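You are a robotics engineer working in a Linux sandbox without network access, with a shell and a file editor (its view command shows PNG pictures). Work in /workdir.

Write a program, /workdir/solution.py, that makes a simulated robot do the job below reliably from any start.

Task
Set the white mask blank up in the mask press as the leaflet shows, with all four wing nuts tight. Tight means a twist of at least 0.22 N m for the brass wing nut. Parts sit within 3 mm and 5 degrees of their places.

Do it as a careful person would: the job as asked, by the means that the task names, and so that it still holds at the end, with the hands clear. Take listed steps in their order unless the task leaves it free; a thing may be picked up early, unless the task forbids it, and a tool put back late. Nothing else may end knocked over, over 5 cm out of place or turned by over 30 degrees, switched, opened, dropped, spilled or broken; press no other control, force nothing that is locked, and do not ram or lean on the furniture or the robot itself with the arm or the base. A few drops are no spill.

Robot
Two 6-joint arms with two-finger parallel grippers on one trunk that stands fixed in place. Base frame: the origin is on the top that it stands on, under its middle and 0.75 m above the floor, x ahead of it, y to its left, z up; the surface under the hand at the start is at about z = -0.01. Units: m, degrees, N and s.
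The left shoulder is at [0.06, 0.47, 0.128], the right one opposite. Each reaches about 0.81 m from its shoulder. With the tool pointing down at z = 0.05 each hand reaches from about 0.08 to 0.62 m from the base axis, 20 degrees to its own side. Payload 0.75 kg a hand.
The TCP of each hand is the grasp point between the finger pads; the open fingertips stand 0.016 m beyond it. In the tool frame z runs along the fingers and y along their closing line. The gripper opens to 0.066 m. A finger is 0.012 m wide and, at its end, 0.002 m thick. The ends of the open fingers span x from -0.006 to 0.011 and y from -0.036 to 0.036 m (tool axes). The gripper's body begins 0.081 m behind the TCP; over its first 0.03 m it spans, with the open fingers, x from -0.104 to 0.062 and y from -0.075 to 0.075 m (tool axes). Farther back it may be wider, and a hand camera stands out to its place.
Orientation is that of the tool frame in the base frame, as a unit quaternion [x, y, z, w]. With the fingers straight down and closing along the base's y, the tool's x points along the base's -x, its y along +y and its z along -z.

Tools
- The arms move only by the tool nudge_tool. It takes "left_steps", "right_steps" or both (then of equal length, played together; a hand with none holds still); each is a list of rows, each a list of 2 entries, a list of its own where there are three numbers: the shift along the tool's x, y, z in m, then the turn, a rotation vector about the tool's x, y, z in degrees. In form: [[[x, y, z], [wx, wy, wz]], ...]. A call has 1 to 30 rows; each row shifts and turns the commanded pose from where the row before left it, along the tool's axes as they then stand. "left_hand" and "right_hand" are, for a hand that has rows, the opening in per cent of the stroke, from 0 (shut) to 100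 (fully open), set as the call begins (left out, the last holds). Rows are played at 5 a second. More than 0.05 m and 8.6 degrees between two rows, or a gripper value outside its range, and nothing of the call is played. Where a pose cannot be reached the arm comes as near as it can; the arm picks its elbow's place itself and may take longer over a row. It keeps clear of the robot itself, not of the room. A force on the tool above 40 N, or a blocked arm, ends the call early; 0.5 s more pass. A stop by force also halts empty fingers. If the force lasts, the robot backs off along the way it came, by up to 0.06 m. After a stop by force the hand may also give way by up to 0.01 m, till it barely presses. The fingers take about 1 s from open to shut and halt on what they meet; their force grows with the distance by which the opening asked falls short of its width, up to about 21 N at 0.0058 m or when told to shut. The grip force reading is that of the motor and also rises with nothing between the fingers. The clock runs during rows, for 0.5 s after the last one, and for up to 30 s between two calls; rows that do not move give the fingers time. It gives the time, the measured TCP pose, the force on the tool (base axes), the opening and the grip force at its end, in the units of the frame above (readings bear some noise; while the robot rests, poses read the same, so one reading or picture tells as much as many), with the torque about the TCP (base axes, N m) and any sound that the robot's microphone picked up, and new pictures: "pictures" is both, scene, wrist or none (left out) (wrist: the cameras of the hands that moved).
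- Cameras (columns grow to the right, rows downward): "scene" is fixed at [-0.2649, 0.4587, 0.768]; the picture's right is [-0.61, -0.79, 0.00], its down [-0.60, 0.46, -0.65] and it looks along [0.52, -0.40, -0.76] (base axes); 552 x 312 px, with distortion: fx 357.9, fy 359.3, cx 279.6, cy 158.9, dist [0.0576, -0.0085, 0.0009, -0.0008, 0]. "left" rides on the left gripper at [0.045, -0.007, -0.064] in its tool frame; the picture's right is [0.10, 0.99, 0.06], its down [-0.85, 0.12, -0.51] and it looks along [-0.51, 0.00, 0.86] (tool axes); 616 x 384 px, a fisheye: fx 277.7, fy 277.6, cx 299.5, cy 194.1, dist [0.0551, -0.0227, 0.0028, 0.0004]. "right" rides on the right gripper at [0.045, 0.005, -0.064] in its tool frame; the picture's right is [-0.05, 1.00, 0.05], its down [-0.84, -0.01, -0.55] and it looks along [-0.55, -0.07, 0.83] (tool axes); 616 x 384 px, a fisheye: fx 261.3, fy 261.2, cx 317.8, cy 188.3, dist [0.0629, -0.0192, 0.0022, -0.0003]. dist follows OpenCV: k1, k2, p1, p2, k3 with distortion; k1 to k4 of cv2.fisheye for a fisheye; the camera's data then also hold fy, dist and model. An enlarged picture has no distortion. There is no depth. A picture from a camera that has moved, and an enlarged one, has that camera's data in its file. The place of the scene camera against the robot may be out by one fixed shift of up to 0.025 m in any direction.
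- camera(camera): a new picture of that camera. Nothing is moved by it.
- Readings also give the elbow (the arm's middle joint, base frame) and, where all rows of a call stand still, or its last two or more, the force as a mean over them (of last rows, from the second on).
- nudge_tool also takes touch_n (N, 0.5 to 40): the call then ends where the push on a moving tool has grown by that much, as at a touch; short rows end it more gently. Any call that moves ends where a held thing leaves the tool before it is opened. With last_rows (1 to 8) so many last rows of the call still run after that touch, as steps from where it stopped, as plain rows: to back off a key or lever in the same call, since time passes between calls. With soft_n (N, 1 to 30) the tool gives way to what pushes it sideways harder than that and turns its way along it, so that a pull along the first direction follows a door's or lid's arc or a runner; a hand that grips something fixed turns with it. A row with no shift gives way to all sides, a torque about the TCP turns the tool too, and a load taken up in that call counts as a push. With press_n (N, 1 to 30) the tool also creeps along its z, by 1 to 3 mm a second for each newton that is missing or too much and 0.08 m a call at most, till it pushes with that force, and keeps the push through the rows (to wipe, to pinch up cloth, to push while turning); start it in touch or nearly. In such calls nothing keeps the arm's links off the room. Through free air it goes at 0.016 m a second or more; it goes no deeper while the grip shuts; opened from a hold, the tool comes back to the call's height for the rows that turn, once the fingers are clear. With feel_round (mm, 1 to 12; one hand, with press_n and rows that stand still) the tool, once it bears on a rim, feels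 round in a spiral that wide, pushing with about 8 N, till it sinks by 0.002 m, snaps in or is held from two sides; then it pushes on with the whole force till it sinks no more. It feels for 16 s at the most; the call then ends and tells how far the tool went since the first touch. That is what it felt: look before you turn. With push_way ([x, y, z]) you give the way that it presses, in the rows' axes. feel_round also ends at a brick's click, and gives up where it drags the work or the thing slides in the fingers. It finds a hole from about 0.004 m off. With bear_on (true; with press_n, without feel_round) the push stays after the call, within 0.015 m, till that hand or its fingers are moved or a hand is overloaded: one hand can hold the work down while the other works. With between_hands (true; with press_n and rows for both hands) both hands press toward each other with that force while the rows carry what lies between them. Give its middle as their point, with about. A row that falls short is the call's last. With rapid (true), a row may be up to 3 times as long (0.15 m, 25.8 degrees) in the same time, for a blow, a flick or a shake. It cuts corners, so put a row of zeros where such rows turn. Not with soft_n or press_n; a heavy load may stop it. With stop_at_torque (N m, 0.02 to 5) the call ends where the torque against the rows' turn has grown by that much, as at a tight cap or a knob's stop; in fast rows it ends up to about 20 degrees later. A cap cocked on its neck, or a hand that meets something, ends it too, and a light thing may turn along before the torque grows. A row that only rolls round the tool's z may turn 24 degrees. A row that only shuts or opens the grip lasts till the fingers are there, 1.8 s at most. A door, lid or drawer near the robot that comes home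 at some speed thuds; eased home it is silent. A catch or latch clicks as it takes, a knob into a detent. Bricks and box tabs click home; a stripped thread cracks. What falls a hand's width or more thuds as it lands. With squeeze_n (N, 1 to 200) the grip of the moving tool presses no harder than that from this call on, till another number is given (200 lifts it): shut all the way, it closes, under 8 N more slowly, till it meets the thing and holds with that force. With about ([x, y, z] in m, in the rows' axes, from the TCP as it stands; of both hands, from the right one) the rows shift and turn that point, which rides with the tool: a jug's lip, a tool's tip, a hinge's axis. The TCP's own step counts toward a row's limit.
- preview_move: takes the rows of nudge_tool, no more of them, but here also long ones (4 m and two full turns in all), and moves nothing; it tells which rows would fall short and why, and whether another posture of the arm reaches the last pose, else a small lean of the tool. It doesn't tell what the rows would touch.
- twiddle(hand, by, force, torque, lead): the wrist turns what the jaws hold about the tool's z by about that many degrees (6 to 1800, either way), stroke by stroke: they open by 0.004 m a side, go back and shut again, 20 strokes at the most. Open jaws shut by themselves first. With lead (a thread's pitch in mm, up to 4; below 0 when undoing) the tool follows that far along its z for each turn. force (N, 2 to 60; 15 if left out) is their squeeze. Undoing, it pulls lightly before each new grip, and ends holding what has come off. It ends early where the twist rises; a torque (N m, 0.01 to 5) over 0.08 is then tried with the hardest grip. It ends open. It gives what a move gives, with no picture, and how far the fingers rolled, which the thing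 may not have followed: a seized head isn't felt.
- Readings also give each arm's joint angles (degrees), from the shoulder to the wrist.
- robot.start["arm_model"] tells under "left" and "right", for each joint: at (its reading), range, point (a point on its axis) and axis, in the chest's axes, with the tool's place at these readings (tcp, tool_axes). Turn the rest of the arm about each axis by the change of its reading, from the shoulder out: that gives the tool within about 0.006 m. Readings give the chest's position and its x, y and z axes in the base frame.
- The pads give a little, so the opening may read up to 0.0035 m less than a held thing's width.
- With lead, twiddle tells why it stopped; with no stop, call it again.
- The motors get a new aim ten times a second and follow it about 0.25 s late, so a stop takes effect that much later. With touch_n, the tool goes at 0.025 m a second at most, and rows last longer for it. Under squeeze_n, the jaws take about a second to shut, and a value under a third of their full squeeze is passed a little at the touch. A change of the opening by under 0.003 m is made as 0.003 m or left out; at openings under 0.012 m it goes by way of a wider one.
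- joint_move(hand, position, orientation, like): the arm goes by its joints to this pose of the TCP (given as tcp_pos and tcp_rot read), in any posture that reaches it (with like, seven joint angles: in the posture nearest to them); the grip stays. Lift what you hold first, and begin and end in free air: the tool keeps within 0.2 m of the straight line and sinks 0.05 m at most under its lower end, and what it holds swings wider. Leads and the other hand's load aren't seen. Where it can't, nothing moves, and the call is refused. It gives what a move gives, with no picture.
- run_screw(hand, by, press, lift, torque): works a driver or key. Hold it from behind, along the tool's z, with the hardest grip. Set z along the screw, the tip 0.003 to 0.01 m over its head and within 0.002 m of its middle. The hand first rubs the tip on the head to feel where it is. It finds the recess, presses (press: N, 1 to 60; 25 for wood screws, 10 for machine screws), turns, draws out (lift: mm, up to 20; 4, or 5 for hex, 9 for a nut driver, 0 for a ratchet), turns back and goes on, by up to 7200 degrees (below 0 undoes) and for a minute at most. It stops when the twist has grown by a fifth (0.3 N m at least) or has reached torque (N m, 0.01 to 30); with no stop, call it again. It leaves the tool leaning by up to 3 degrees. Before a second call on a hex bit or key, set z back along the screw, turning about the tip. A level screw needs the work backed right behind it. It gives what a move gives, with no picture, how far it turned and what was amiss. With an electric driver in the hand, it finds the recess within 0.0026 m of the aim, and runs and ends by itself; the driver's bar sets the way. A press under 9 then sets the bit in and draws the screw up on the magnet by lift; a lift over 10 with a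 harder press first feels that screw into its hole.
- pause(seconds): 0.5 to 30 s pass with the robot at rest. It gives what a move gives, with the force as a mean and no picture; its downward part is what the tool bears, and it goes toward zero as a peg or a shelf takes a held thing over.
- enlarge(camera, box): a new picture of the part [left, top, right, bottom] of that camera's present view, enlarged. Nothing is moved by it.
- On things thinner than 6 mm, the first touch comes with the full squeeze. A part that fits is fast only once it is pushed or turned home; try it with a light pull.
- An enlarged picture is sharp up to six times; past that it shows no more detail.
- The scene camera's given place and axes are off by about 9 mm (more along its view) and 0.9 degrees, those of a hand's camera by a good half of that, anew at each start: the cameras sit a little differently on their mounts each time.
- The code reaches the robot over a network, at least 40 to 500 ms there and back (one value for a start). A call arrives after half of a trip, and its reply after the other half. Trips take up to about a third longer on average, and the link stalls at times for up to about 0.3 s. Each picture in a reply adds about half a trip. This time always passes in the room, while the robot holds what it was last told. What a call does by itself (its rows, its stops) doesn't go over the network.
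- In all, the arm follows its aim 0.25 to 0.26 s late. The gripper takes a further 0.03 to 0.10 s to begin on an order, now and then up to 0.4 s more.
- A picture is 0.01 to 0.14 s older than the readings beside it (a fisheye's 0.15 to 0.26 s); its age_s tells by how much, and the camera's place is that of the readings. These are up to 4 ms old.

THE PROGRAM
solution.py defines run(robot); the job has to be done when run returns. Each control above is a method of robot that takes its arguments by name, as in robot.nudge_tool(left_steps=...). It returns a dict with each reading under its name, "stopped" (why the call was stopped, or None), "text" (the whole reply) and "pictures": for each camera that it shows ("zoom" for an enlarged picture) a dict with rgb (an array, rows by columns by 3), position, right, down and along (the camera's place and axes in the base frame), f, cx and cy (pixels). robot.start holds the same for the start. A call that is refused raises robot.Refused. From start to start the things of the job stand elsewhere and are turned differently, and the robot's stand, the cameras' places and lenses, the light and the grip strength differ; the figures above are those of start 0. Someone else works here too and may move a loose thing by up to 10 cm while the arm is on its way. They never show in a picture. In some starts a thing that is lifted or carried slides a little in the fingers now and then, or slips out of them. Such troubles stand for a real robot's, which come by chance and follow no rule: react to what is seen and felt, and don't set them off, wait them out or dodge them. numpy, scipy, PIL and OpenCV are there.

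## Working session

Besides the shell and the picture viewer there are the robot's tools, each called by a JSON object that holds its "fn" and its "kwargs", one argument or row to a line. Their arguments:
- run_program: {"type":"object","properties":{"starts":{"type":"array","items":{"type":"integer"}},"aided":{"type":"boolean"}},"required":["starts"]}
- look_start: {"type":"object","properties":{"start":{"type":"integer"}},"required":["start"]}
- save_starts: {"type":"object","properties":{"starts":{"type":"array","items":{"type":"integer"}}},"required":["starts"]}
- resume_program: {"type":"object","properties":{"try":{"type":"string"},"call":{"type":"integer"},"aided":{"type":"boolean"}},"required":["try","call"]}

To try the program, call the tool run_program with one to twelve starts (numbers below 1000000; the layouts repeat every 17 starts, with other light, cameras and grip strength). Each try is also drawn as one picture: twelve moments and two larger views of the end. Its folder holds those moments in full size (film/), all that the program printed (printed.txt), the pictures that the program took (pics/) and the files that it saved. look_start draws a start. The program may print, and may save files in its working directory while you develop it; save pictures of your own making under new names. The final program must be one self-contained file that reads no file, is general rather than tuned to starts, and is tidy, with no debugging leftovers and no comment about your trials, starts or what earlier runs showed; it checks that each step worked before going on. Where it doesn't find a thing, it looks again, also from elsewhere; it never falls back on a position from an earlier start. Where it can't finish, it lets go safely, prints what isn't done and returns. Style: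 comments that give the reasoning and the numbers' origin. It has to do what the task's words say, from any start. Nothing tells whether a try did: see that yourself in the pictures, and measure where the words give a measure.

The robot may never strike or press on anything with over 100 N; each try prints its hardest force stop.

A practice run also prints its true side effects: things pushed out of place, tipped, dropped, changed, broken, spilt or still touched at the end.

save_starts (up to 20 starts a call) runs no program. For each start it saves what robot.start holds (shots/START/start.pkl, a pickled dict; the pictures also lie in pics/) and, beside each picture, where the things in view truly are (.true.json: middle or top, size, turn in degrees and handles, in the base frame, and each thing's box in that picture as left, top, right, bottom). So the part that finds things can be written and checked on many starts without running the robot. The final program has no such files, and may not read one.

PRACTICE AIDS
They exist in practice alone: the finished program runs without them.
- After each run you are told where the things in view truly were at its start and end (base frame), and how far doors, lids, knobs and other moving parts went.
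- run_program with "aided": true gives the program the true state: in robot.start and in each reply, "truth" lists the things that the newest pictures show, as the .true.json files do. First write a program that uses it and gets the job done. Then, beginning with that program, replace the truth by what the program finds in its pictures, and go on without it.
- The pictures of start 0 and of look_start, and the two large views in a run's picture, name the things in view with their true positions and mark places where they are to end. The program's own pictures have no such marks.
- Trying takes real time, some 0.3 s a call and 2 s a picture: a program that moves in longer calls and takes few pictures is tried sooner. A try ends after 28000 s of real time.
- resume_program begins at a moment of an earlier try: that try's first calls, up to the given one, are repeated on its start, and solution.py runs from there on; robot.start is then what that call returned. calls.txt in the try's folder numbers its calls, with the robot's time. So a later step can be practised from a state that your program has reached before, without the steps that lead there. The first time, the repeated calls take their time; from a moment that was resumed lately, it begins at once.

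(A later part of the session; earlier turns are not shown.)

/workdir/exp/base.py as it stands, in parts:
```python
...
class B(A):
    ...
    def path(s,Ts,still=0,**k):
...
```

View /workdir/runs/046_start111/film.png

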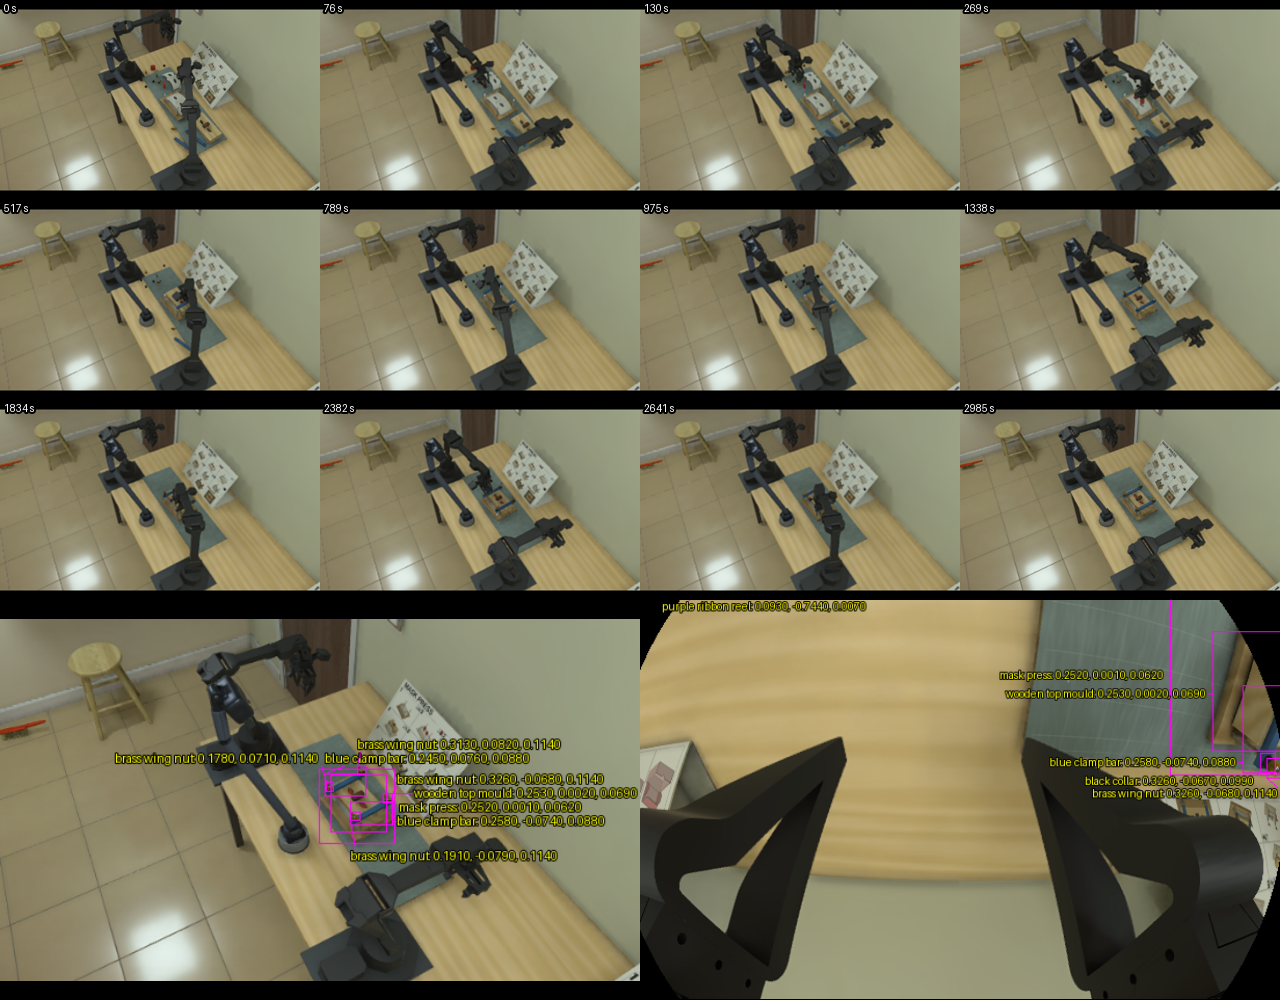

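```bash
cd /workdir && cat > exp/lastpics.py <<'E'
import sys, glob, os, cv2, numpy as np
rows=[]
n=int(sys.argv[2])
for r in sys.argv[3:]:
    fs=sorted(glob.glob(f'runs/{r}/pics/*.png'), key=lambda f:int(os.path.basename(f).split('_')[0]))[-n:]
    row=[]
    for f in fs:
        im=cv2.imread(f); h,w=im.shape[:2]; s=min(300/w,240/h)
        im=cv2.resize(im,None,fx=s,fy=s,interpolation=cv2.INTER_AREA)
        c=np.zeros((240,300,3),np.uint8); c[:im.shape[0],:im.shape[1]]=im[:240,:300]
        cv2.putText(c,r[-3:]+' '+os.path.basename(f)[:-9],(3,14),0,0.5,(0,255,255),1); row.append(c)
    rows.append(np.hstack(row))
cv2.imwrite(sys.argv[1],np.vstack(rows))
E
./py exp/lastpics.py /tmp/last_a.png 6 045_start103 046_start107 046_start111 046_start112
```

```text
(no output)
```

View /tmp/last_a.png

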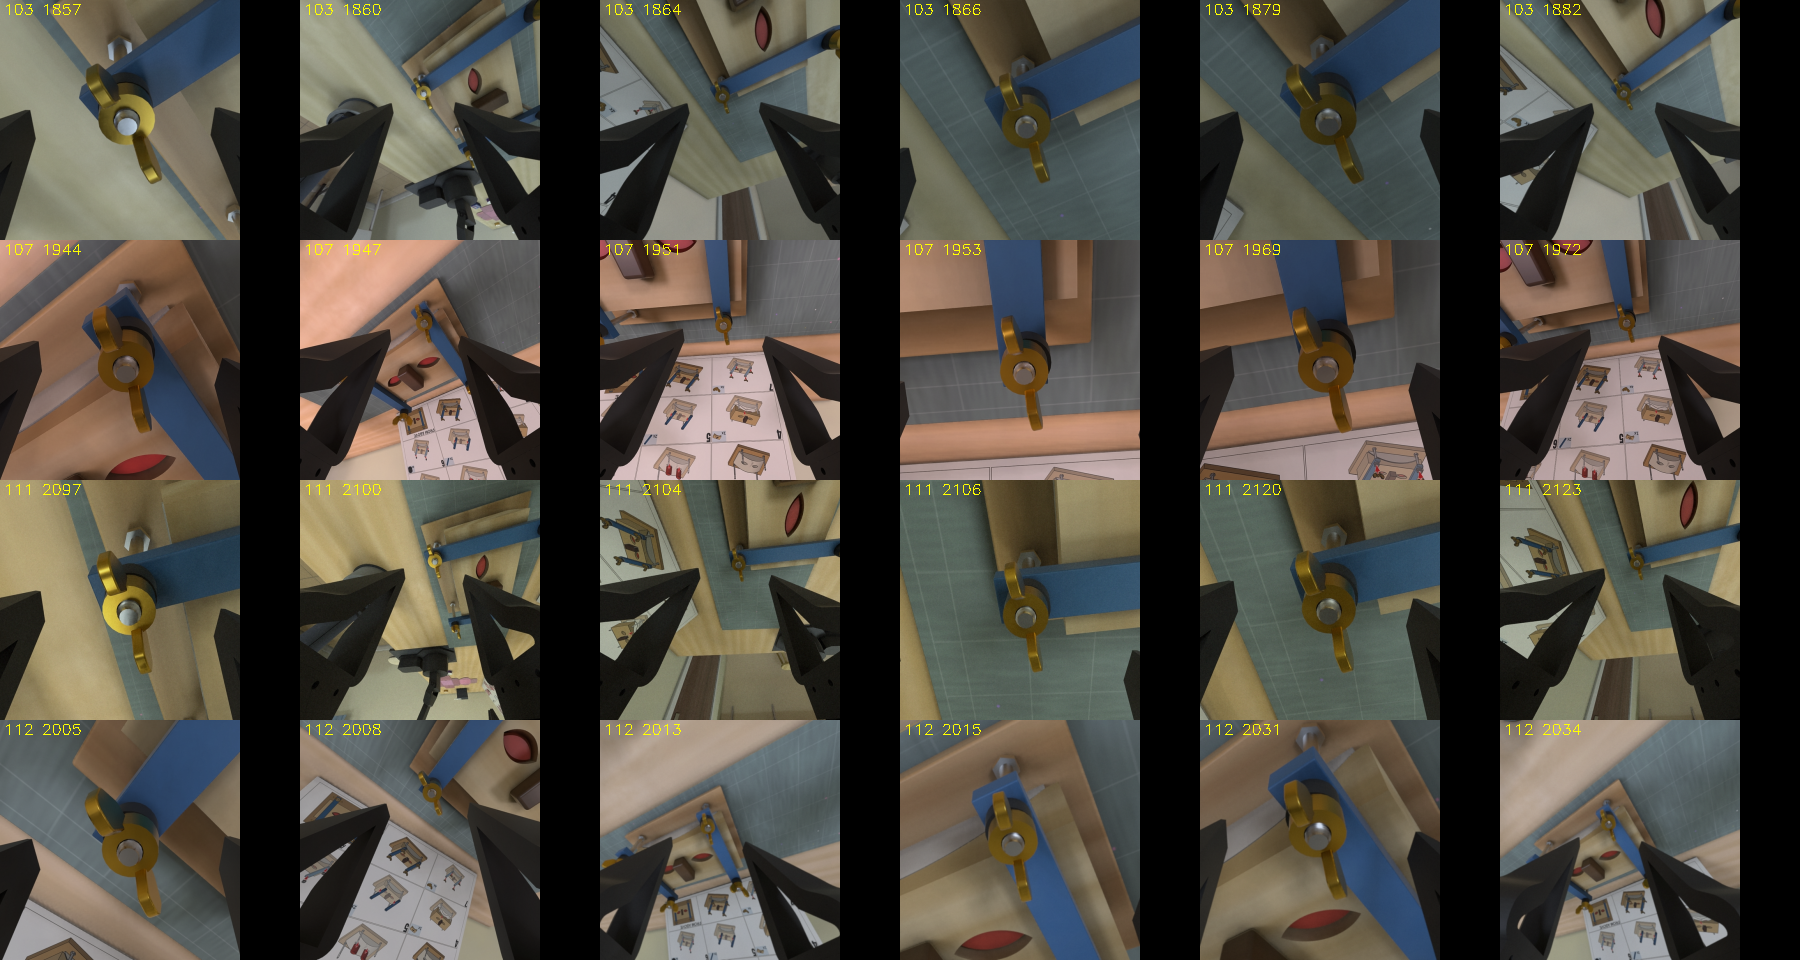

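```bash
cd /workdir && cat > exp/grid.py <<'E'
import sys, glob, os, cv2, numpy as np
out, r, a, b, size, cols = sys.argv[1], sys.argv[2], int(sys.argv[3]), int(sys.argv[4]), int(sys.argv[5]), int(sys.argv[6])
fs=sorted(glob.glob(f'runs/{r}/pics/*.png'), key=lambda f:int(os.path.basename(f).split('_')[0]))[a:b or None]
cells=[]
for f in fs:
    im=cv2.imread(f); h,w=im.shape[:2]; s=size/max(w,h)
    im=cv2.resize(im,None,fx=s,fy=s,interpolation=cv2.INTER_AREA)
    c=np.zeros((size,size,3),np.uint8); c[:im.shape[0],:im.shape[1]]=im[:size,:size]
    cv2.putText(c,os.path.basename(f).split('_')[0],(3,12),0,0.4,(0,255,255),1); cells.append(c)
while len(cells)%cols: cells.append(np.zeros((size,size,3),np.uint8))
cv2.imwrite(out,np.vstack([np.hstack(cells[i:i+cols]) for i in range(0,len(cells),cols)]))
E
./py exp/grid.py /tmp/g111.png 046_start111 -16 0 220 8; grep -n -i -E "stop" runs/044_start79/log.txt | grep -i -E "force|40" | head -5 | cut -c1-260; cat lg.sh
```

```text
575: 995s c864 STOP stopped in row 1 (left hand): the force on the tool passed its limit at 41 N (the readings are from after the stop); the commanded pose is now the measured one []
1208:3142s c2140 STOP stopped in row 2 (right hand): the held thing left the tool; the commanded pose is now the measured one []
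#!/bin/bash
# lg.sh run from to [regex]
awk -v a=$2 -v b=$3 '{c=substr($2,2)+0} c>=a && c<=b { $1=""; print }' runs/$1/log.txt | grep -E "${4:-.}" | cut -c1-170
```

View /tmp/g111.png

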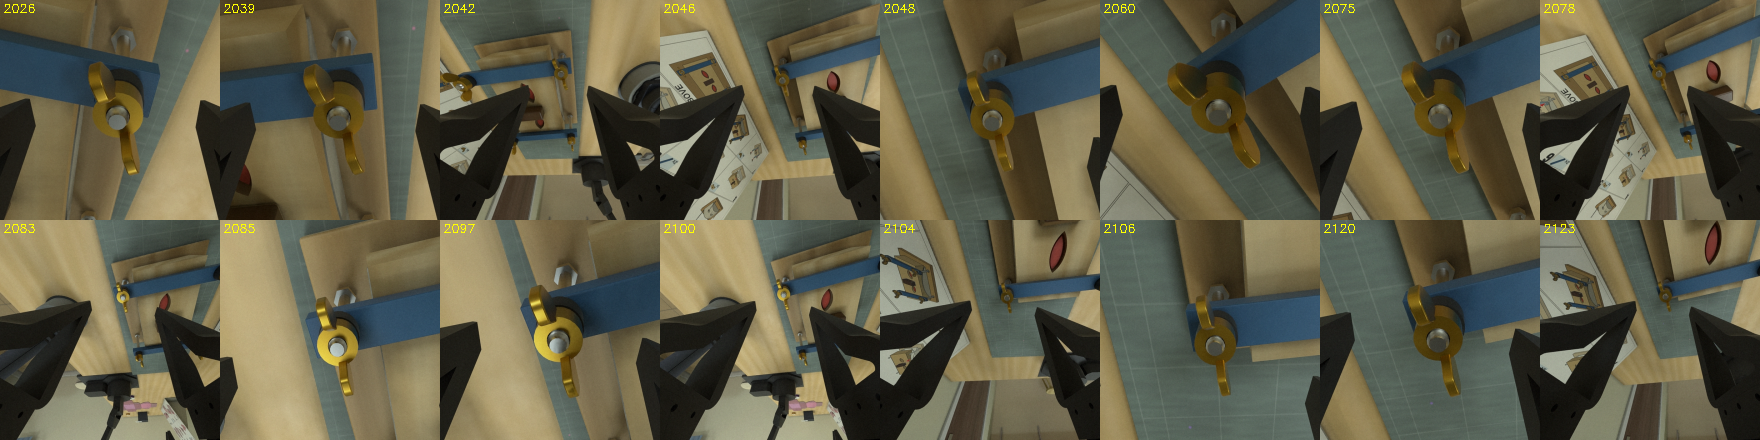

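```bash
cd /workdir && ./lg.sh 044_start79 845 885; grep -n "def " src/j_job.py src/e_arm.py | cut -c1-150
```

```text
 c851 PLAN wing nut left 8.74 from [176. 260. 5.] to [110. 0. -3.8] yaw 135.0 tilt 0.0 RELAY w 38.62 lean 10.00 6.75 0.66
 c855 v137 rec_nut[0.88] l score 0.88 n 170 [175. 259.3 -4.6] yaw 106.5 tilt 0.3
 c855 examine [-0.52 -0.46 0.22] 0.88 [175. 259.3 -4.6] yaw 106.5 tilt 0.3
 c857 settle 2 [ 0.89 -0.28 0.77]
 c859 v138 near l score 0.88 n 171 [175.2 259.4 -4.9] yaw 106.5 tilt 0.2
 c859 examine [ 0.06 -0.01 0.23] 0.87 [175.1 259.2 -4.4] yaw 106.4 tilt 0.5
 c864 STOP stopped in row 1 (left hand): the force on the tool passed its limit at 41 N (the readings are from after the stop); the commanded pose is now the measured one
 c864 TROUBLE the left arm was stopped
 c871 v139 whole l score 0.80 n 285 [306.1 -72.9 6.1] yaw -86.5 tilt 0.2
 c871 v139 press l score 0.81 n 176 [306.2 -72.7 6.4] yaw -86.5 tilt 0.1
 c871 press moved [ 0.83 -0.25 0. 0. 0. 0.16]
src/j_job.py:11:    def __init__(self, scene, kind, T, entry, release, clear, touch=2, within=3):
src/j_job.py:18:    def at(self, height=0.0):
src/j_job.py:22:def make_seats(scene):
src/j_job.py:30:    def on_studs(kind, places, z, release, **more):
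src/j_job.py:43:    def __init__(self, robot):
src/j_job.py:50:    def lose(self, thing):
src/j_job.py:55:    def examine(self, arm, thing, earlier=()):
src/j_job.py:73:    def pick(self, move):
src/j_job.py:78:        def hand(height=0.0):
src/j_job.py:106:    def holding(self, move, T):
src/j_job.py:115:    def let_go(self, move, rise):
src/j_job.py:123:    def check_held(self, move):
src/j_job.py:129:    def check_room(self, move, T):
src/j_job.py:135:    def set_down(self, move):
src/j_job.py:148:    def measure(self, move):
src/j_job.py:153:    def bring(self, move):
src/j_job.py:162:    def height(self, move):
src/j_job.py:166:    def lower(self, move):
src/j_job.py:181:    def insert(self, move):
src/j_job.py:194:    def check_seated(self, arm, seat):
src/j_job.py:214:    def withdraw(self):
src/j_job.py:232:    def carry_out(self, move):
src/j_job.py:248:    def persist(self, work, troubles):
src/j_job.py:261:    def fill(self, seats):
src/j_job.py:280:    def tighten(self, wrenches):
src/j_job.py:302:    def do(self):
src/j_job.py:313:    def finish(self):
src/j_job.py:323:def run(robot):
src/e_arm.py:14:def spin(axis, degrees):
src/e_arm.py:22:def row_of(T):
src/e_arm.py:26:def camera_pose(picture):
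src/e_arm.py:32:    def __init__(self, robot, name):
src/e_arm.py:57:    def reading(self, key):
src/e_arm.py:61:    def read(self):
src/e_arm.py:65:    def opening(self):
src/e_arm.py:69:    def joints(self):
src/e_arm.py:73:    def hand(self):
src/e_arm.py:77:    def rolled(self):
src/e_arm.py:80:    def joints_at(self, picture):
src/e_arm.py:86:    def forward(self, q):
src/e_arm.py:93:    def inverse(self, T):
src/e_arm.py:106:    def burden(self, q):
src/e_arm.py:115:    def hand_at(self, q):
src/e_arm.py:118:    def joints_for(self, hand):
src/e_arm.py:121:    def slack(self, hand):
src/e_arm.py:126:    def raised(self, hand, height):
src/e_arm.py:136:    def stretched(self, hand, most):
src/e_arm.py:143:    def bulk(self, opening, load):
src/e_arm.py:147:    def allows(self, hand):
src/e_arm.py:158:    def aim(self, q, way):
src/e_arm.py:168:    def anchor(self):
src/e_arm.py:175:    def play(self, rows, **options):
src/e_arm.py:186:    def rows_along(self, path, pace):
src/e_arm.py:203:    def follow(self, path, pace=30.0, free=True, **options):
src/e_arm.py:213:    def line(self, goal):
src/e_arm.py:218:    def slide(self, goal, pace=15.0, free=True):
src/e_arm.py:223:    def settle(self, goal, within=0.6, tries=8):
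src/e_arm.py:232:    def relax(self):
src/e_arm.py:236:    def roll(self, angle, pace=23.0, **options):
src/e_arm.py:241:    def grip(self, opening, squeeze=200):
src/e_arm.py:248:    def look(self):
src/e_arm.py:253:    def zoom(self, points, margin=12):
src/e_arm.py:263:    def glance(self):
```

```bash
cd /workdir && ls runs/046_start113/pics | grep -c png; ./py exp/grid.py /tmp/g113.png 046_start113 0 200 96 20
```

```text
328
```

View /tmp/g113.png

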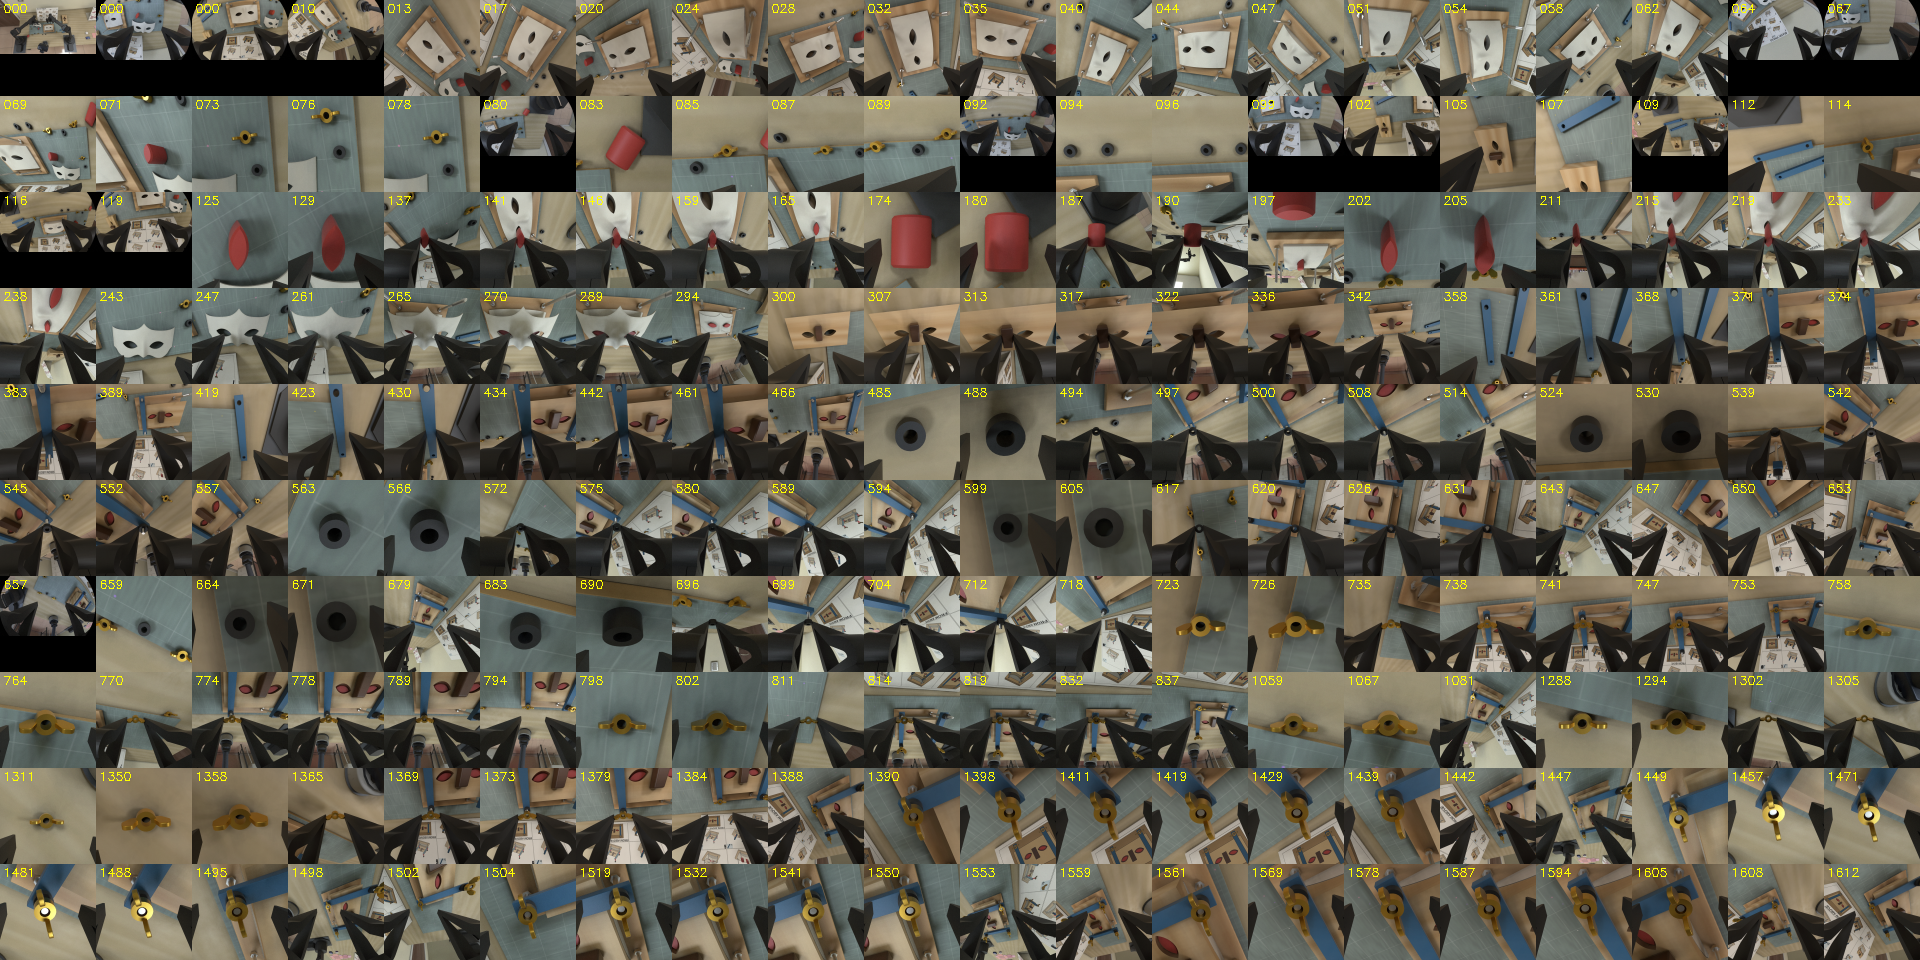

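```bash
cd /workdir && sed -n 50,147p src/j_job.py; grep -n -i "board" src/h_plan.py src/g_scene.py | cut -c1-170; ./py -c "
import cv2,numpy as np,glob
ims=[cv2.resize(cv2.imread(glob.glob(f'runs/046_start113/pics/{n}_*.png')[0]),(420,420)) for n in (1059,1067,1288,1294)]
cv2.imwrite('/tmp/e.png',np.hstack(ims))"; sed -n 1024,1046p runs/046_start113/calls.txt | tr '\n' ';'
```

```text
    def lose(self, thing):
        """Strikes a part off the loose ones; any search for it begins where it was."""
        self.scene.loose.remove(thing)
        self.last_seen = thing.middle

    def examine(self, arm, thing, earlier=()):
        """Measures a loose part from where the hand is; someone may have moved it."""
        scene, kind = self.scene, thing.kind
        view, others = arm.zoom(thing.corners, 30), scene.hiders(thing)
        if earlier:
            fit = Fit([view], kind.shape, thing.pose, 2, (3, 3, 3, 3, 3, 5), others)
            show('near', view, kind.shape, fit, others)  #dev
            fit = fit.score > 0.55 and Fit([*earlier, view], kind.shape, fit.pose, 1, (3, 3, 3, 3, 3, 5), others)
        else:
            poses = [shifted(z=z) @ T for z in (0, -4, 4) for T in spun(thing.pose, kind.shape.middle, (0, -2, 2))]
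            fit = scene.recognise(view, kind, poses, 12, others, lenient=True)
        if not fit:
            self.lose(thing)
            raise Trouble(f"the {kind.name} is no longer where it was")
        note('  examine', apply(fit.pose, kind.shape.middle) - thing.middle, fit.score, ps(fit.pose))  #dev
        thing.put(fit.pose)
        return view

    def pick(self, move):
        """Takes a part up, after measuring it from two heights; the opening and a picture tell whether it is held."""
        scene, arm, thing = self.scene, move.arm, move.source.thing
        kind = thing.kind

        def hand(height=0.0):
            return shifted(z=height) @ thing.pose @ move.take.twin @ move.grip.pose

        over = thing.high[2] - Thing(finger_shape(round(move.take.opening)), hand()).low[2] + 6
        arm.grip(move.take.opening)
        # With the camera on the underside of a leaning hand, the part is out of view from high up.
        high = min(over + 25 + 0.9 * kind.shape.radius, max(over + 8, 28 / max(-hand()[2, 0], 0.01)))
        scene.travel(arm, arm.raised(hand(), hand(high)[2, 3]))
        view = self.examine(arm, thing)
        arm.settle(hand(over), 1.5)
        self.examine(arm, thing, [view])
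        arm.slide(hand(2), 8)
        arm.settle(hand(), 0.9)
        if apart(arm.hand, hand())[0] > 3.5:
            raise Trouble(f"the fingers did not get round the {kind.name}")
        arm.grip(0, kind.squeeze)
        note('gripped', arm.opening, move.grip.width, float(arm.reading('gripper_force')))  #dev
        self.lose(thing)
        self.taken_at = arm.hand
        # The jaws centre the part between them; along them it stays where it was seen.
        seen, planned = inv(arm.hand) @ thing.pose @ move.take.twin, inv(move.grip.pose)
        centring = (apply(planned, kind.shape.middle) - apply(seen, kind.shape.middle))[1]
        arm.held = Thing(kind.shape, shifted(y=centring) @ seen, kind)
        arm.slide(arm.stretched(hand(move.source.rise), 8), 8)
        width = arm.opening + 1.5      # the pads give
        if abs(width - move.grip.width) > 6 or not scene.track_held(arm.glance(), inv(move.grip.settled.pose)):
            raise Trouble(f"the {kind.name} is not held properly")

    def holding(self, move, T):
        """The hand pose that brings the held part to pose T, as it sits in the fingers now."""
        held = move.arm.held
        hand = T @ move.leave.twin @ held.back
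        if held.kind.round:            # it may be turned any way
            planned = T @ move.leave.twin @ move.grip.pose
            hand = about(T[:3, 3], UP * (heading(planned[:3, 1]) - heading(hand[:3, 1]))) @ hand
        return move.arm.stretched(hand, max(4, 3 * held.kind.give))

    def let_go(self, move, rise):
        arm = move.arm
        thing = Thing(arm.held.shape, arm.hand @ arm.held.pose, arm.held.kind)
        arm.grip(move.leave.opening)
        arm.held, self.last_seen = None, thing.middle
        arm.slide(arm.raised(arm.hand, arm.hand[2, 3] + rise), 8)
        return thing

    def check_held(self, move):
        view = move.arm.glance()
        if not self.scene.track_held(view):
            raise Trouble(f"the {move.source.kind.name} has slipped")
        return view

    def check_room(self, move, T):
        """A part that has swung in the fingers needs another pose of the hand than was planned."""
        fingers, palm = (Thing(part.shape, self.holding(move, T)) for part in move.arm.bulk(move.arm.opening, None))
        if min(palm.gap(self.scene.obstacles()), min(fingers.low[2], palm.low[2]) - move.target.floor) < -2:
            raise Trouble(f"the {move.source.kind.name} has swung so far that the hand would meet something")

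    def set_down(self, move):
        """Puts the part on a free spot, and looks how it has come to rest."""
        scene, arm, T = self.scene, move.arm, move.target.pose
        scene.travel(arm, self.holding(move, shifted(z=move.target.rise) @ T))
        self.check_held(move)
        self.check_room(move, T)
        arm.settle(self.holding(move, shifted(z=6) @ T), 2)
        arm.slide(self.holding(move, shifted(z=-1.5) @ T), 3, free=False)
        thing = self.let_go(move, 75)
        kind = thing.kind
        view = arm.zoom(thing.corners, 50)
        scene.enlist(kind, scene.recognise(view, kind, kind.resting(thing.middle, thing.low[2]), 20, scene.hiders()))

src/h_plan.py:19:        if scene.off_board(part.middle) > (0 if self.floor < scene.level - BOARD / 2 else 10):
src/h_plan.py:20:            step = shifted(z=self.floor + BOARD - scene.level) @ scene.board.pose
src/h_plan.py:21:            self.obstacles.append(Thing(scene.board.shape, step))
src/h_plan.py:97:        outside = scene.off_board(place) > 0
src/h_plan.py:99:            part = Thing(shape, standing(shape, attitude, place, scene.level - BOARD * outside))
src/h_plan.py:101:            edge = scene.off_board(foot)
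src/g_scene.py:40:        self.board, self.kinds, self.loose, self.fitted = None, [], [], []
src/g_scene.py:161:        """The height of the board's top."""
src/g_scene.py:175:        points = np.linspace(eye, eye + ray * (self.level - BOARD / 2 + height - eye[2]) / min(ray[2], -0.2), 200)
src/g_scene.py:285:        self.find_board([self.look_over(spot) for spot in SPOTS])
src/g_scene.py:289:    def find_board(self, views, cell=3.0):
src/g_scene.py:290:        """The board's edge is a step that fingers and parts must keep off. It is
src/g_scene.py:310:                best, slab = total, box(*zip(xs[columns], ys[rows], (-BOARD, 0)))
src/g_scene.py:311:                self.board = Thing(slab, pose((300, 0, self.level), (0, 0, yaw)))
src/g_scene.py:312:        note('board', self.board.middle, np.ptp(self.board.shape.corners, axis=0), ps(self.board.pose))  #dev
src/g_scene.py:314:    def off_board(self, points):
src/g_scene.py:315:        """How far points are outside the board's outline; below 0 inside it."""
src/g_scene.py:316:        corners = self.board.shape.corners[:, :2]
src/g_scene.py:317:        local = apply(self.board.back, points)[..., :2]
src/g_scene.py:329:                poses = [pose((570, y, self.level - BOARD), (0, 0, yaw)) for yaw in range(-30, 31, 2)]
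src/g_scene.py:370:        """It can only slide and turn on its board."""
1024 934.2 s nudge_tool;1025 935.0 s nudge_tool;1026 935.1 s enlarge;1027 935.4 s preview_move;1028 935.5 s preview_move;1029 935.8 s preview_move;1030 935.9 s preview_move;1031 936.0 s preview_move;1032 936.0 s preview_move;1033 936.1 s preview_move;1034 936.2 s preview_move;1035 936.3 s preview_move;1036 936.4 s preview_move;1037 936.6 s preview_move;1038 936.7 s preview_move;1039 936.8 s preview_move;1040 936.9 s preview_move;1041 937.0 s preview_move;1042 937.1 s preview_move;1043 937.2 s preview_move;1044 937.3 s preview_move;1045 937.4 s preview_move;1046 937.5 s preview_move;
```

View /tmp/e.png

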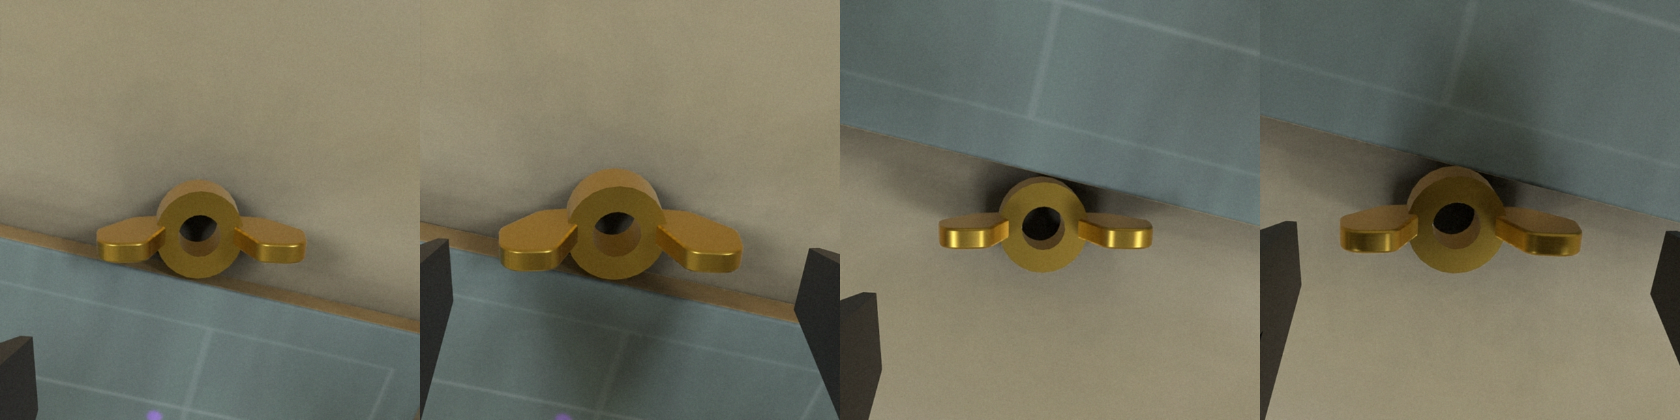

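```bash
cd /workdir && sed -n 155,247p src/e_arm.py; sed -n 8,75p src/h_plan.py; ./lg.sh 044_start79 0 120 "board"; ./lg.sh 044_start79 872 1200 "PLAN|examine|settle|gripped" | head -12; cat runs/04[34]_start*/log.txt | grep -B1 gripped | grep settle | awk '{print $4}' | sort -n | uniq -c
```

```text
    # Motion.

    def aim(self, q, way):
        """The command that brings the joints to q when they move `way` (-1 to 1).

        They sag in step with their burden and trail by their friction, which
        at the shoulder alone makes up to 16 mm between going up and down."""
        burden = self.burden(q)
        sag = -np.array([0, 2.2, 2.7, 2.0, 2.0, 0]) * burden
        friction = np.array([0.22, 0.25, 0.15, 0.06, 0.1, 0.35]) + 0.75 * abs(burden)
        return q + sag + friction * way + (self.trim[0] * (1 - way) + self.trim[1] * (1 + way)) / 2

    def anchor(self):
        """Rows are relative; this move on the spot tells what they are relative to."""
        self.command, self.adrift = self.forward(self.aim(self.joints, 0)), False
        self.reply = self.robot.joint_move(
            hand=self.name, position=(self.command[:3, 3] / 1000).tolist(), like=self.reading("joint angles").tolist(),
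            orientation=Rotation.from_matrix(self.command[:3, :3]).as_quat().tolist())

    def play(self, rows, **options):
        """Plays rows; gives whether all of them ran."""
        self.reply = self.robot.nudge_tool(**{f"{self.name}_steps": rows}, **options)
        if self.reply["stopped"] or "short" in self.reply["text"]:
            note('STOP', self.reply["stopped"], [l for l in self.reply["text"].split('\n') if 'short' in l])  #dev
            self.command, self.adrift = self.forward(self.aim(self.joints, 0)), True
            return False
        for shift, turn in rows:
            self.command = self.command @ pose(1000 * np.array(shift), turn)
        return True

    def rows_along(self, path, pace):
        """Rows through a list of joint vectors, at `pace` mm and 7.5 degrees a row at most."""
        rows, at, command = [], self.joints, self.command
        for goal in path:
            way = np.clip((goal - at) / 0.08, -1, 1)
            coarse = [self.forward(q) for q in np.linspace(at, goal, 7)]
            count = math.ceil(6 * max(max(np.divide(apart(*pair), (pace, 7.5))) for pair in zip(coarse, coarse[1:])))
            for q in np.linspace(at, goal, max(count, 1) + 1)[1:]:
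                following = self.forward(self.aim(q, way))
                parts = math.ceil(max(np.divide(apart(command, following), (49, 8.5))) + 1e-9)
                for share in range(parts, 0, -1):
                    step = stepped(step_of(inv(command) @ blend(command, following, 1 / share)))
                    rows.append(row_of(step))
                    command = command @ step
            at = goal
        return rows, way

    def follow(self, path, pace=30.0, free=True, **options):
        """Moves through joint vectors. In `free` air, what is left over trims later moves."""
        rows, way = self.rows_along(path, pace)
        for first in range(0, len(rows), 30):
            if not self.play(rows[first:first + 30], **options):
                raise Trouble(f"the {self.name} arm was stopped")
        STOPS.append((self.name, free, self.held is not None, path[-1], way, self.inverse(self.command), self.joints, len(rows)))  #dev
        if free:
            self.trim += 0.4 * np.clip(path[-1] - self.joints, -0.8, 0.8) * np.array([1.3 - way, 1.3 + way]) / 2.3

    def line(self, goal):
        """The joint vectors along a straight way to a hand pose."""
        count = math.ceil(max(np.divide(apart(self.hand, goal), (15, 8))) + 1e-9)
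        return [self.joints_for(blend(self.hand, goal, k / count)) for k in range(1, count + 1)]

    def slide(self, goal, pace=15.0, free=True):
        if self.slack(goal) < -2:
            raise Trouble(f"the {self.name} arm does not reach")
        self.follow(self.line(goal), pace, free)

    def settle(self, goal, within=0.6, tries=8):
        """Each move ends some 0.7 mm off by chance, so go again till it is near enough."""
        for _ in range(tries):
            self.slide(goal)
            miss = apply(self.hand, (0, 0, 15)) - apply(goal, (0, 0, 15))
            if norm(miss * (1, 1, 0.6)) < within:
                break
        note('settle', _ + 1, miss)  #dev

    def relax(self):
        """Takes the friction's allowance out of the command, which would make the hand creep on."""
        self.play([row_of(inv(self.command) @ self.forward(self.aim(self.joints, 0)))])

    def roll(self, angle, pace=23.0, **options):
        """Turns the wrist alone; clockwise, seen from above, is positive."""
        count = math.ceil(abs(angle) / pace + 1e-9)
        return self.play([[[0, 0, 0], [0, 0, angle / count]]] * count, **options)

    def grip(self, opening, squeeze=200):
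        """Sets the jaws and gives them the time to get there."""
        rows = [STILL] * (2 + int(abs(opening - self.opening) / 12) + 4 * (squeeze < 200))
        self.play(rows, **{f"{self.name}_hand": float(np.clip(100 * opening / STROKE, 0, 100))}, squeeze_n=squeeze)

    # Pictures.



class Site:
    """A pose where a part is taken or let go, which the hand reaches from `rise` mm straight above."""

    def __init__(self, scene, kind, T, rise=40.0, thing=None, seat=None):
        self.scene, self.kind, self.pose, self.rise, self.thing, self.seat = scene, kind, T, rise, thing, seat
        self.holds = {}
        part = Thing(kind.shape, T)
        self.floor = scene.level if seat else part.low[2]
        self.obstacles = scene.obstacles(thing)
        if scene.off_board(part.middle) > (0 if self.floor < scene.level - BOARD / 2 else 10):
            step = shifted(z=self.floor + BOARD - scene.level) @ scene.board.pose
            self.obstacles.append(Thing(scene.board.shape, step))

    def hold(self, arm, grip):
        """The best way for an arm to have the part here in a grip, or None."""
        if (arm, grip) not in self.holds:
            best = None
            efforts = [(self.effort(arm, self.pose @ twin @ grip.pose), twin) for twin in self.kind.twins]
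            for effort, twin in sorted(efforts, key=lambda item: item[0]):
                for narrowing in (1, 2):
                    if effort + 3 * (narrowing - 1) < (best.cost if best else np.inf):
                        opening = min(STROKE, grip.width + self.kind.spare / narrowing)
                        cost = effort + 3 * (narrowing - 1) + self.crowding(arm, self.pose @ twin @ grip.pose, opening)
                        best = Hold(cost, twin, opening) if cost < (best.cost if best else np.inf) else best
            self.holds[arm, grip] = best
        return self.holds[arm, grip]

    def effort(self, arm, hand):
        """A cost for leaning, for tipping the part, for joints near their ends and for what has failed before."""
        lean, square, above = angle_between(hand[:3, 2], -UP), hand, shifted(z=self.rise) @ hand
        if self.seat and self.kind.give:
            hand, above = arm.stretched(hand, self.kind.give), arm.stretched(above, 2 * self.kind.give)
        if lean > 65 or (slack := arm.slack(hand)) < 2 or arm.slack(above) < 0:
            return np.inf
        failures = sum(max(apart(hand, failed)) < 16 for failed in self.scene.failures)
        return ((lean / 40) ** 2 + (hand[2, 1] / 0.15) ** 2 + (apart(hand, square)[1] / 1.3) ** 2
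                + 25 / (slack + 3) + (0, 1, 8, np.inf)[min(failures, 3)])

    def crowding(self, arm, hand, opening):
        """A cost for coming near other things on the way down."""
        cost = 0
        for height in np.linspace(0, self.rise, 3):
            fingers, palm = (Thing(part.shape, shifted(z=height) @ hand) for part in arm.bulk(opening, None))
            if fingers.low[2] < self.floor + 1 or palm.low[2] < self.scene.level + 3:
                return np.inf
            room = min(fingers.gap(self.obstacles, 7) - 1, palm.gap(self.obstacles, 19) / 2 - 3.5)
            if room < 0:
                return np.inf
            cost = max(cost, (6 - room) ** 2 / 6)
        # The robot keeps some 20 mm from its own body; anywhere near that, it is asked.
        forearm = np.linspace(arm.shoulder, hand[:3, 3], 15)[9:-2]
        for fixture in self.scene.fixtures:
            if (Thing(finger_shape(STROKE), hand).gap([fixture], 33) < 33 or Thing(arm.palm, hand).gap([fixture]) < 14
                    or norm(forearm[:, :2] - fixture.pose[:2, 3], axis=1).min() < 110):
                if not arm.allows(shifted(*3 * unit((fixture.pose - hand)[:2, 3])) @ hand):
                    return np.inf
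        return cost


def passable(move):
    """Whether there is a way to carry the part."""
    source, grip = move.source, move.grip
    ends = [move.arm.stretched(shifted(z=site.rise) @ site.pose @ hold.twin @ grip.pose, 2 * site.kind.give)
            for site, hold in ((source, move.take), (move.target, move.leave))]
    bulk = move.arm.bulk(grip.width, Thing(source.kind.shape, inv(grip.pose)))
    return source.scene.route(move.arm, ends, bulk, source.thing)
 c100 board [326.29 -74.92 0.43] [246. 792. 8.5] [300. 0. 4.7] yaw 2.5 tilt 0.0
 c1071 PLAN wing nut left 7.46 from [175. 259. 6.] to [135. 0. -3.8] yaw 45.0 tilt 0.0 RELAY w 38.62 lean 10.00 3.49 0.67
 c1075 examine [ 0.26 0.03 -0.37] 0.91 [175.3 259.3 -4.8] yaw 106.5 tilt 0.1
 c1079 settle 4 [ 0. -0.79 1.92]
 c1081 examine [-0.3 -0.29 1.15] 0.87 [175.1 259. -3.6] yaw 106.3 tilt 0.7
 c1087 settle 5 [ 0.03 0.03 -0.14]
 c1088 gripped 37.90 38.62 28.70
 c1095 settle 1 [0.38 0.79 0.31]
 c1119 PLAN wing nut right 1.20 from [136. 1. 6.] to [ 377.5 -143.2 108.6] yaw -86.5 tilt 0.1 seat w 38.62 lean 0.00 0.68 0.52
 c1124 examine [0.32 0.92 0.34] 0.91 [136. 1.8 -4.1] yaw 45.4 tilt 0.5
 c1125 settle 1 [-1.01 -0.62 1.17]
 c1127 examine [-0.06 0.03 -0.48] 0.90 [136. 1.8 -4.6] yaw 45.4 tilt 0.3
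 c1129 settle 1 [ 0.1 -0.55 -0.92]
     84 1
     39 2
     20 3
      5 4
      4 5
      1 6
      1 7
      2 8
```

```bash
cd /workdir && sed -n 214,279p src/j_job.py | grep -v '#dev'; cat > exp/events.py <<'E'
import glob, os, cv2, numpy as np
from PIL import Image
rows=[]
for r in sorted(glob.glob('runs/04[56]_start*')):
    fs=sorted(glob.glob(r+'/pics/*.png'), key=lambda f:int(os.path.basename(f).split('_')[0]))
    wide=[i for i,f in enumerate(fs) if (lambda s:s[0]>1.3*s[1])(Image.open(f).size)]
    groups=[i for k,i in enumerate(wide) if k and i>30 and i-wide[k-1]>9]
    print(r[-3:], len(fs), [i for i in wide if i>30], groups)
E
./py exp/events.py
```

```text
    def withdraw(self):
        """After a trouble: puts back what is still held, and draws the hands up."""
        scene = self.scene
        for arm in scene.arms:
            if arm.held and arm.opening < 2:
                self.last_seen, arm.held = arm.hand[:3, 3], None
            if arm.hand[2, 3] < 170:
                arm.slide(arm.raised(arm.hand, arm.hand[2, 3] + 45), 6, free=False)
            if arm.adrift:
                arm.anchor()
            if arm.held:
                scene.travel(arm, arm.raised(self.taken_at, self.taken_at[2, 3] + 40))
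                arm.slide(shifted(z=2) @ self.taken_at, 5, free=False)
                arm.grip(arm.opening + 12)
                self.last_seen, arm.held = arm.hand[:3, 3], None
                arm.slide(arm.raised(arm.hand, arm.hand[2, 3] + 60), 8)
            arm.grip(STROKE)

    def carry_out(self, move):
        scene, seat = self.scene, move.target.seat
        site, hold = move.source, move.take
        try:
            self.pick(move)
            site, hold = move.target, move.leave
            if seat:
                self.insert(move)
            else:
                self.set_down(move)
        except Trouble:
            scene.failures.append(site.pose @ hold.twin @ move.grip.pose)
            raise
        finally:
            self.unchecked = site.seat and (move.arm, seat)

    def persist(self, work, troubles):
        """Does a piece of work, which takes up where it left off after each of so many troubles."""
        for attempt in itertools.count():
            try:
                if attempt and self.steps:
                    self.withdraw()
                    self.scene.refind_press()
                return work()
            except (Trouble, self.robot.Refused) as trouble:
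                if attempt == troubles:
                    raise

    def fill(self, seats):
        """Does one step of the leaflet."""
        scene, kind = self.scene, seats[0].kind
        for _ in range(5 * len(seats) + 1):
            if self.unchecked:         # even a part that slipped out may have fallen into its seat
                self.check_seated(*self.unchecked)
                self.unchecked = None
            if all(seat.part for seat in seats):
                return
            scene.search([kind], self.last_seen)
            if not (move := plan(scene, kind, [seat for seat in seats if not seat.part])):
                for thing in [thing for thing in scene.loose if thing.kind is kind]:
                    self.lose(thing)
                scene.failures = []
                raise Trouble(f"no {kind.name} was found within reach")
            self.carry_out(move)
        raise Trouble(f"the {kind.name} does not stay in its place")

100 315 [34, 36, 38, 41, 42] []
101 299 [32, 33, 36, 39, 40] []
102 325 [32, 33, 36, 39, 40, 126, 144] [126, 144]
103 312 [34, 35, 37, 40, 41, 107] [107]
104 334 [34, 36, 38, 40, 42, 44, 132] [132]
105 332 [31, 34, 36, 39, 40, 41, 42, 43, 44, 45, 47, 48, 49, 50, 51, 52, 53, 54, 100] [100]
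106 300 [33, 34, 36, 39, 40, 115] [115]
107 339 [32, 33, 35, 39, 40, 97, 101, 107, 112, 118, 129, 133] [97, 129]
108 325 [33, 34, 36, 41, 42, 60, 66] [60]
109 304 [32, 33, 35, 38, 39, 40, 87] [87]
110 315 [33, 36, 37, 39, 42, 43] []
111 337 [31, 34, 36, 37, 40, 41, 42, 44, 46, 48, 50, 51, 77, 102, 127] [77, 102, 127]
112 346 [31, 32, 33, 35, 38, 40, 69, 71, 73, 75, 77, 79, 81, 83, 88, 141] [69, 141]
113 328 [33, 34, 37, 40, 41, 120] [120]
114 310 [32, 34, 35, 37, 41, 42, 148] [148]
115 305 [32, 33, 36, 39, 40] []
116 305 [34, 35, 38, 40, 42] []
```

```bash
cd /workdir && cat > exp/strips.py <<'E'
import sys, glob, os, cv2, numpy as np
size=128; rows=[]
for spec in sys.argv[2:]:
    s,i=spec.split(':'); i=int(i)
    fs=sorted(glob.glob(f'runs/04[56]_start{s}/pics/*.png'), key=lambda f:int(os.path.basename(f).split('_')[0]))
    row=[]
    for k in range(i-11,i+4):
        im=cv2.imread(fs[k]); h,w=im.shape[:2]; z=size/max(w,h)
        im=cv2.resize(im,None,fx=z,fy=z,interpolation=cv2.INTER_AREA)
        c=np.zeros((size,size,3),np.uint8); c[:im.shape[0],:im.shape[1]]=im[:size,:size]
        cv2.putText(c,f'{s}:{k}',(3,12),0,0.4,(0,255,255),1); row.append(c)
    rows.append(np.hstack(row))
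cv2.imwrite(sys.argv[1],np.vstack(rows))
E
./py exp/strips.py /tmp/s1.png 107:97 107:112 107:129 108:63 109:87 111:77 111:102 111:127 112:69 112:86 112:141 114:148; ./py exp/strips.py /tmp/s2.png 102:126 102:144 103:107 104:132 105:100 106:115 113:120
```

```text
(no output)
```

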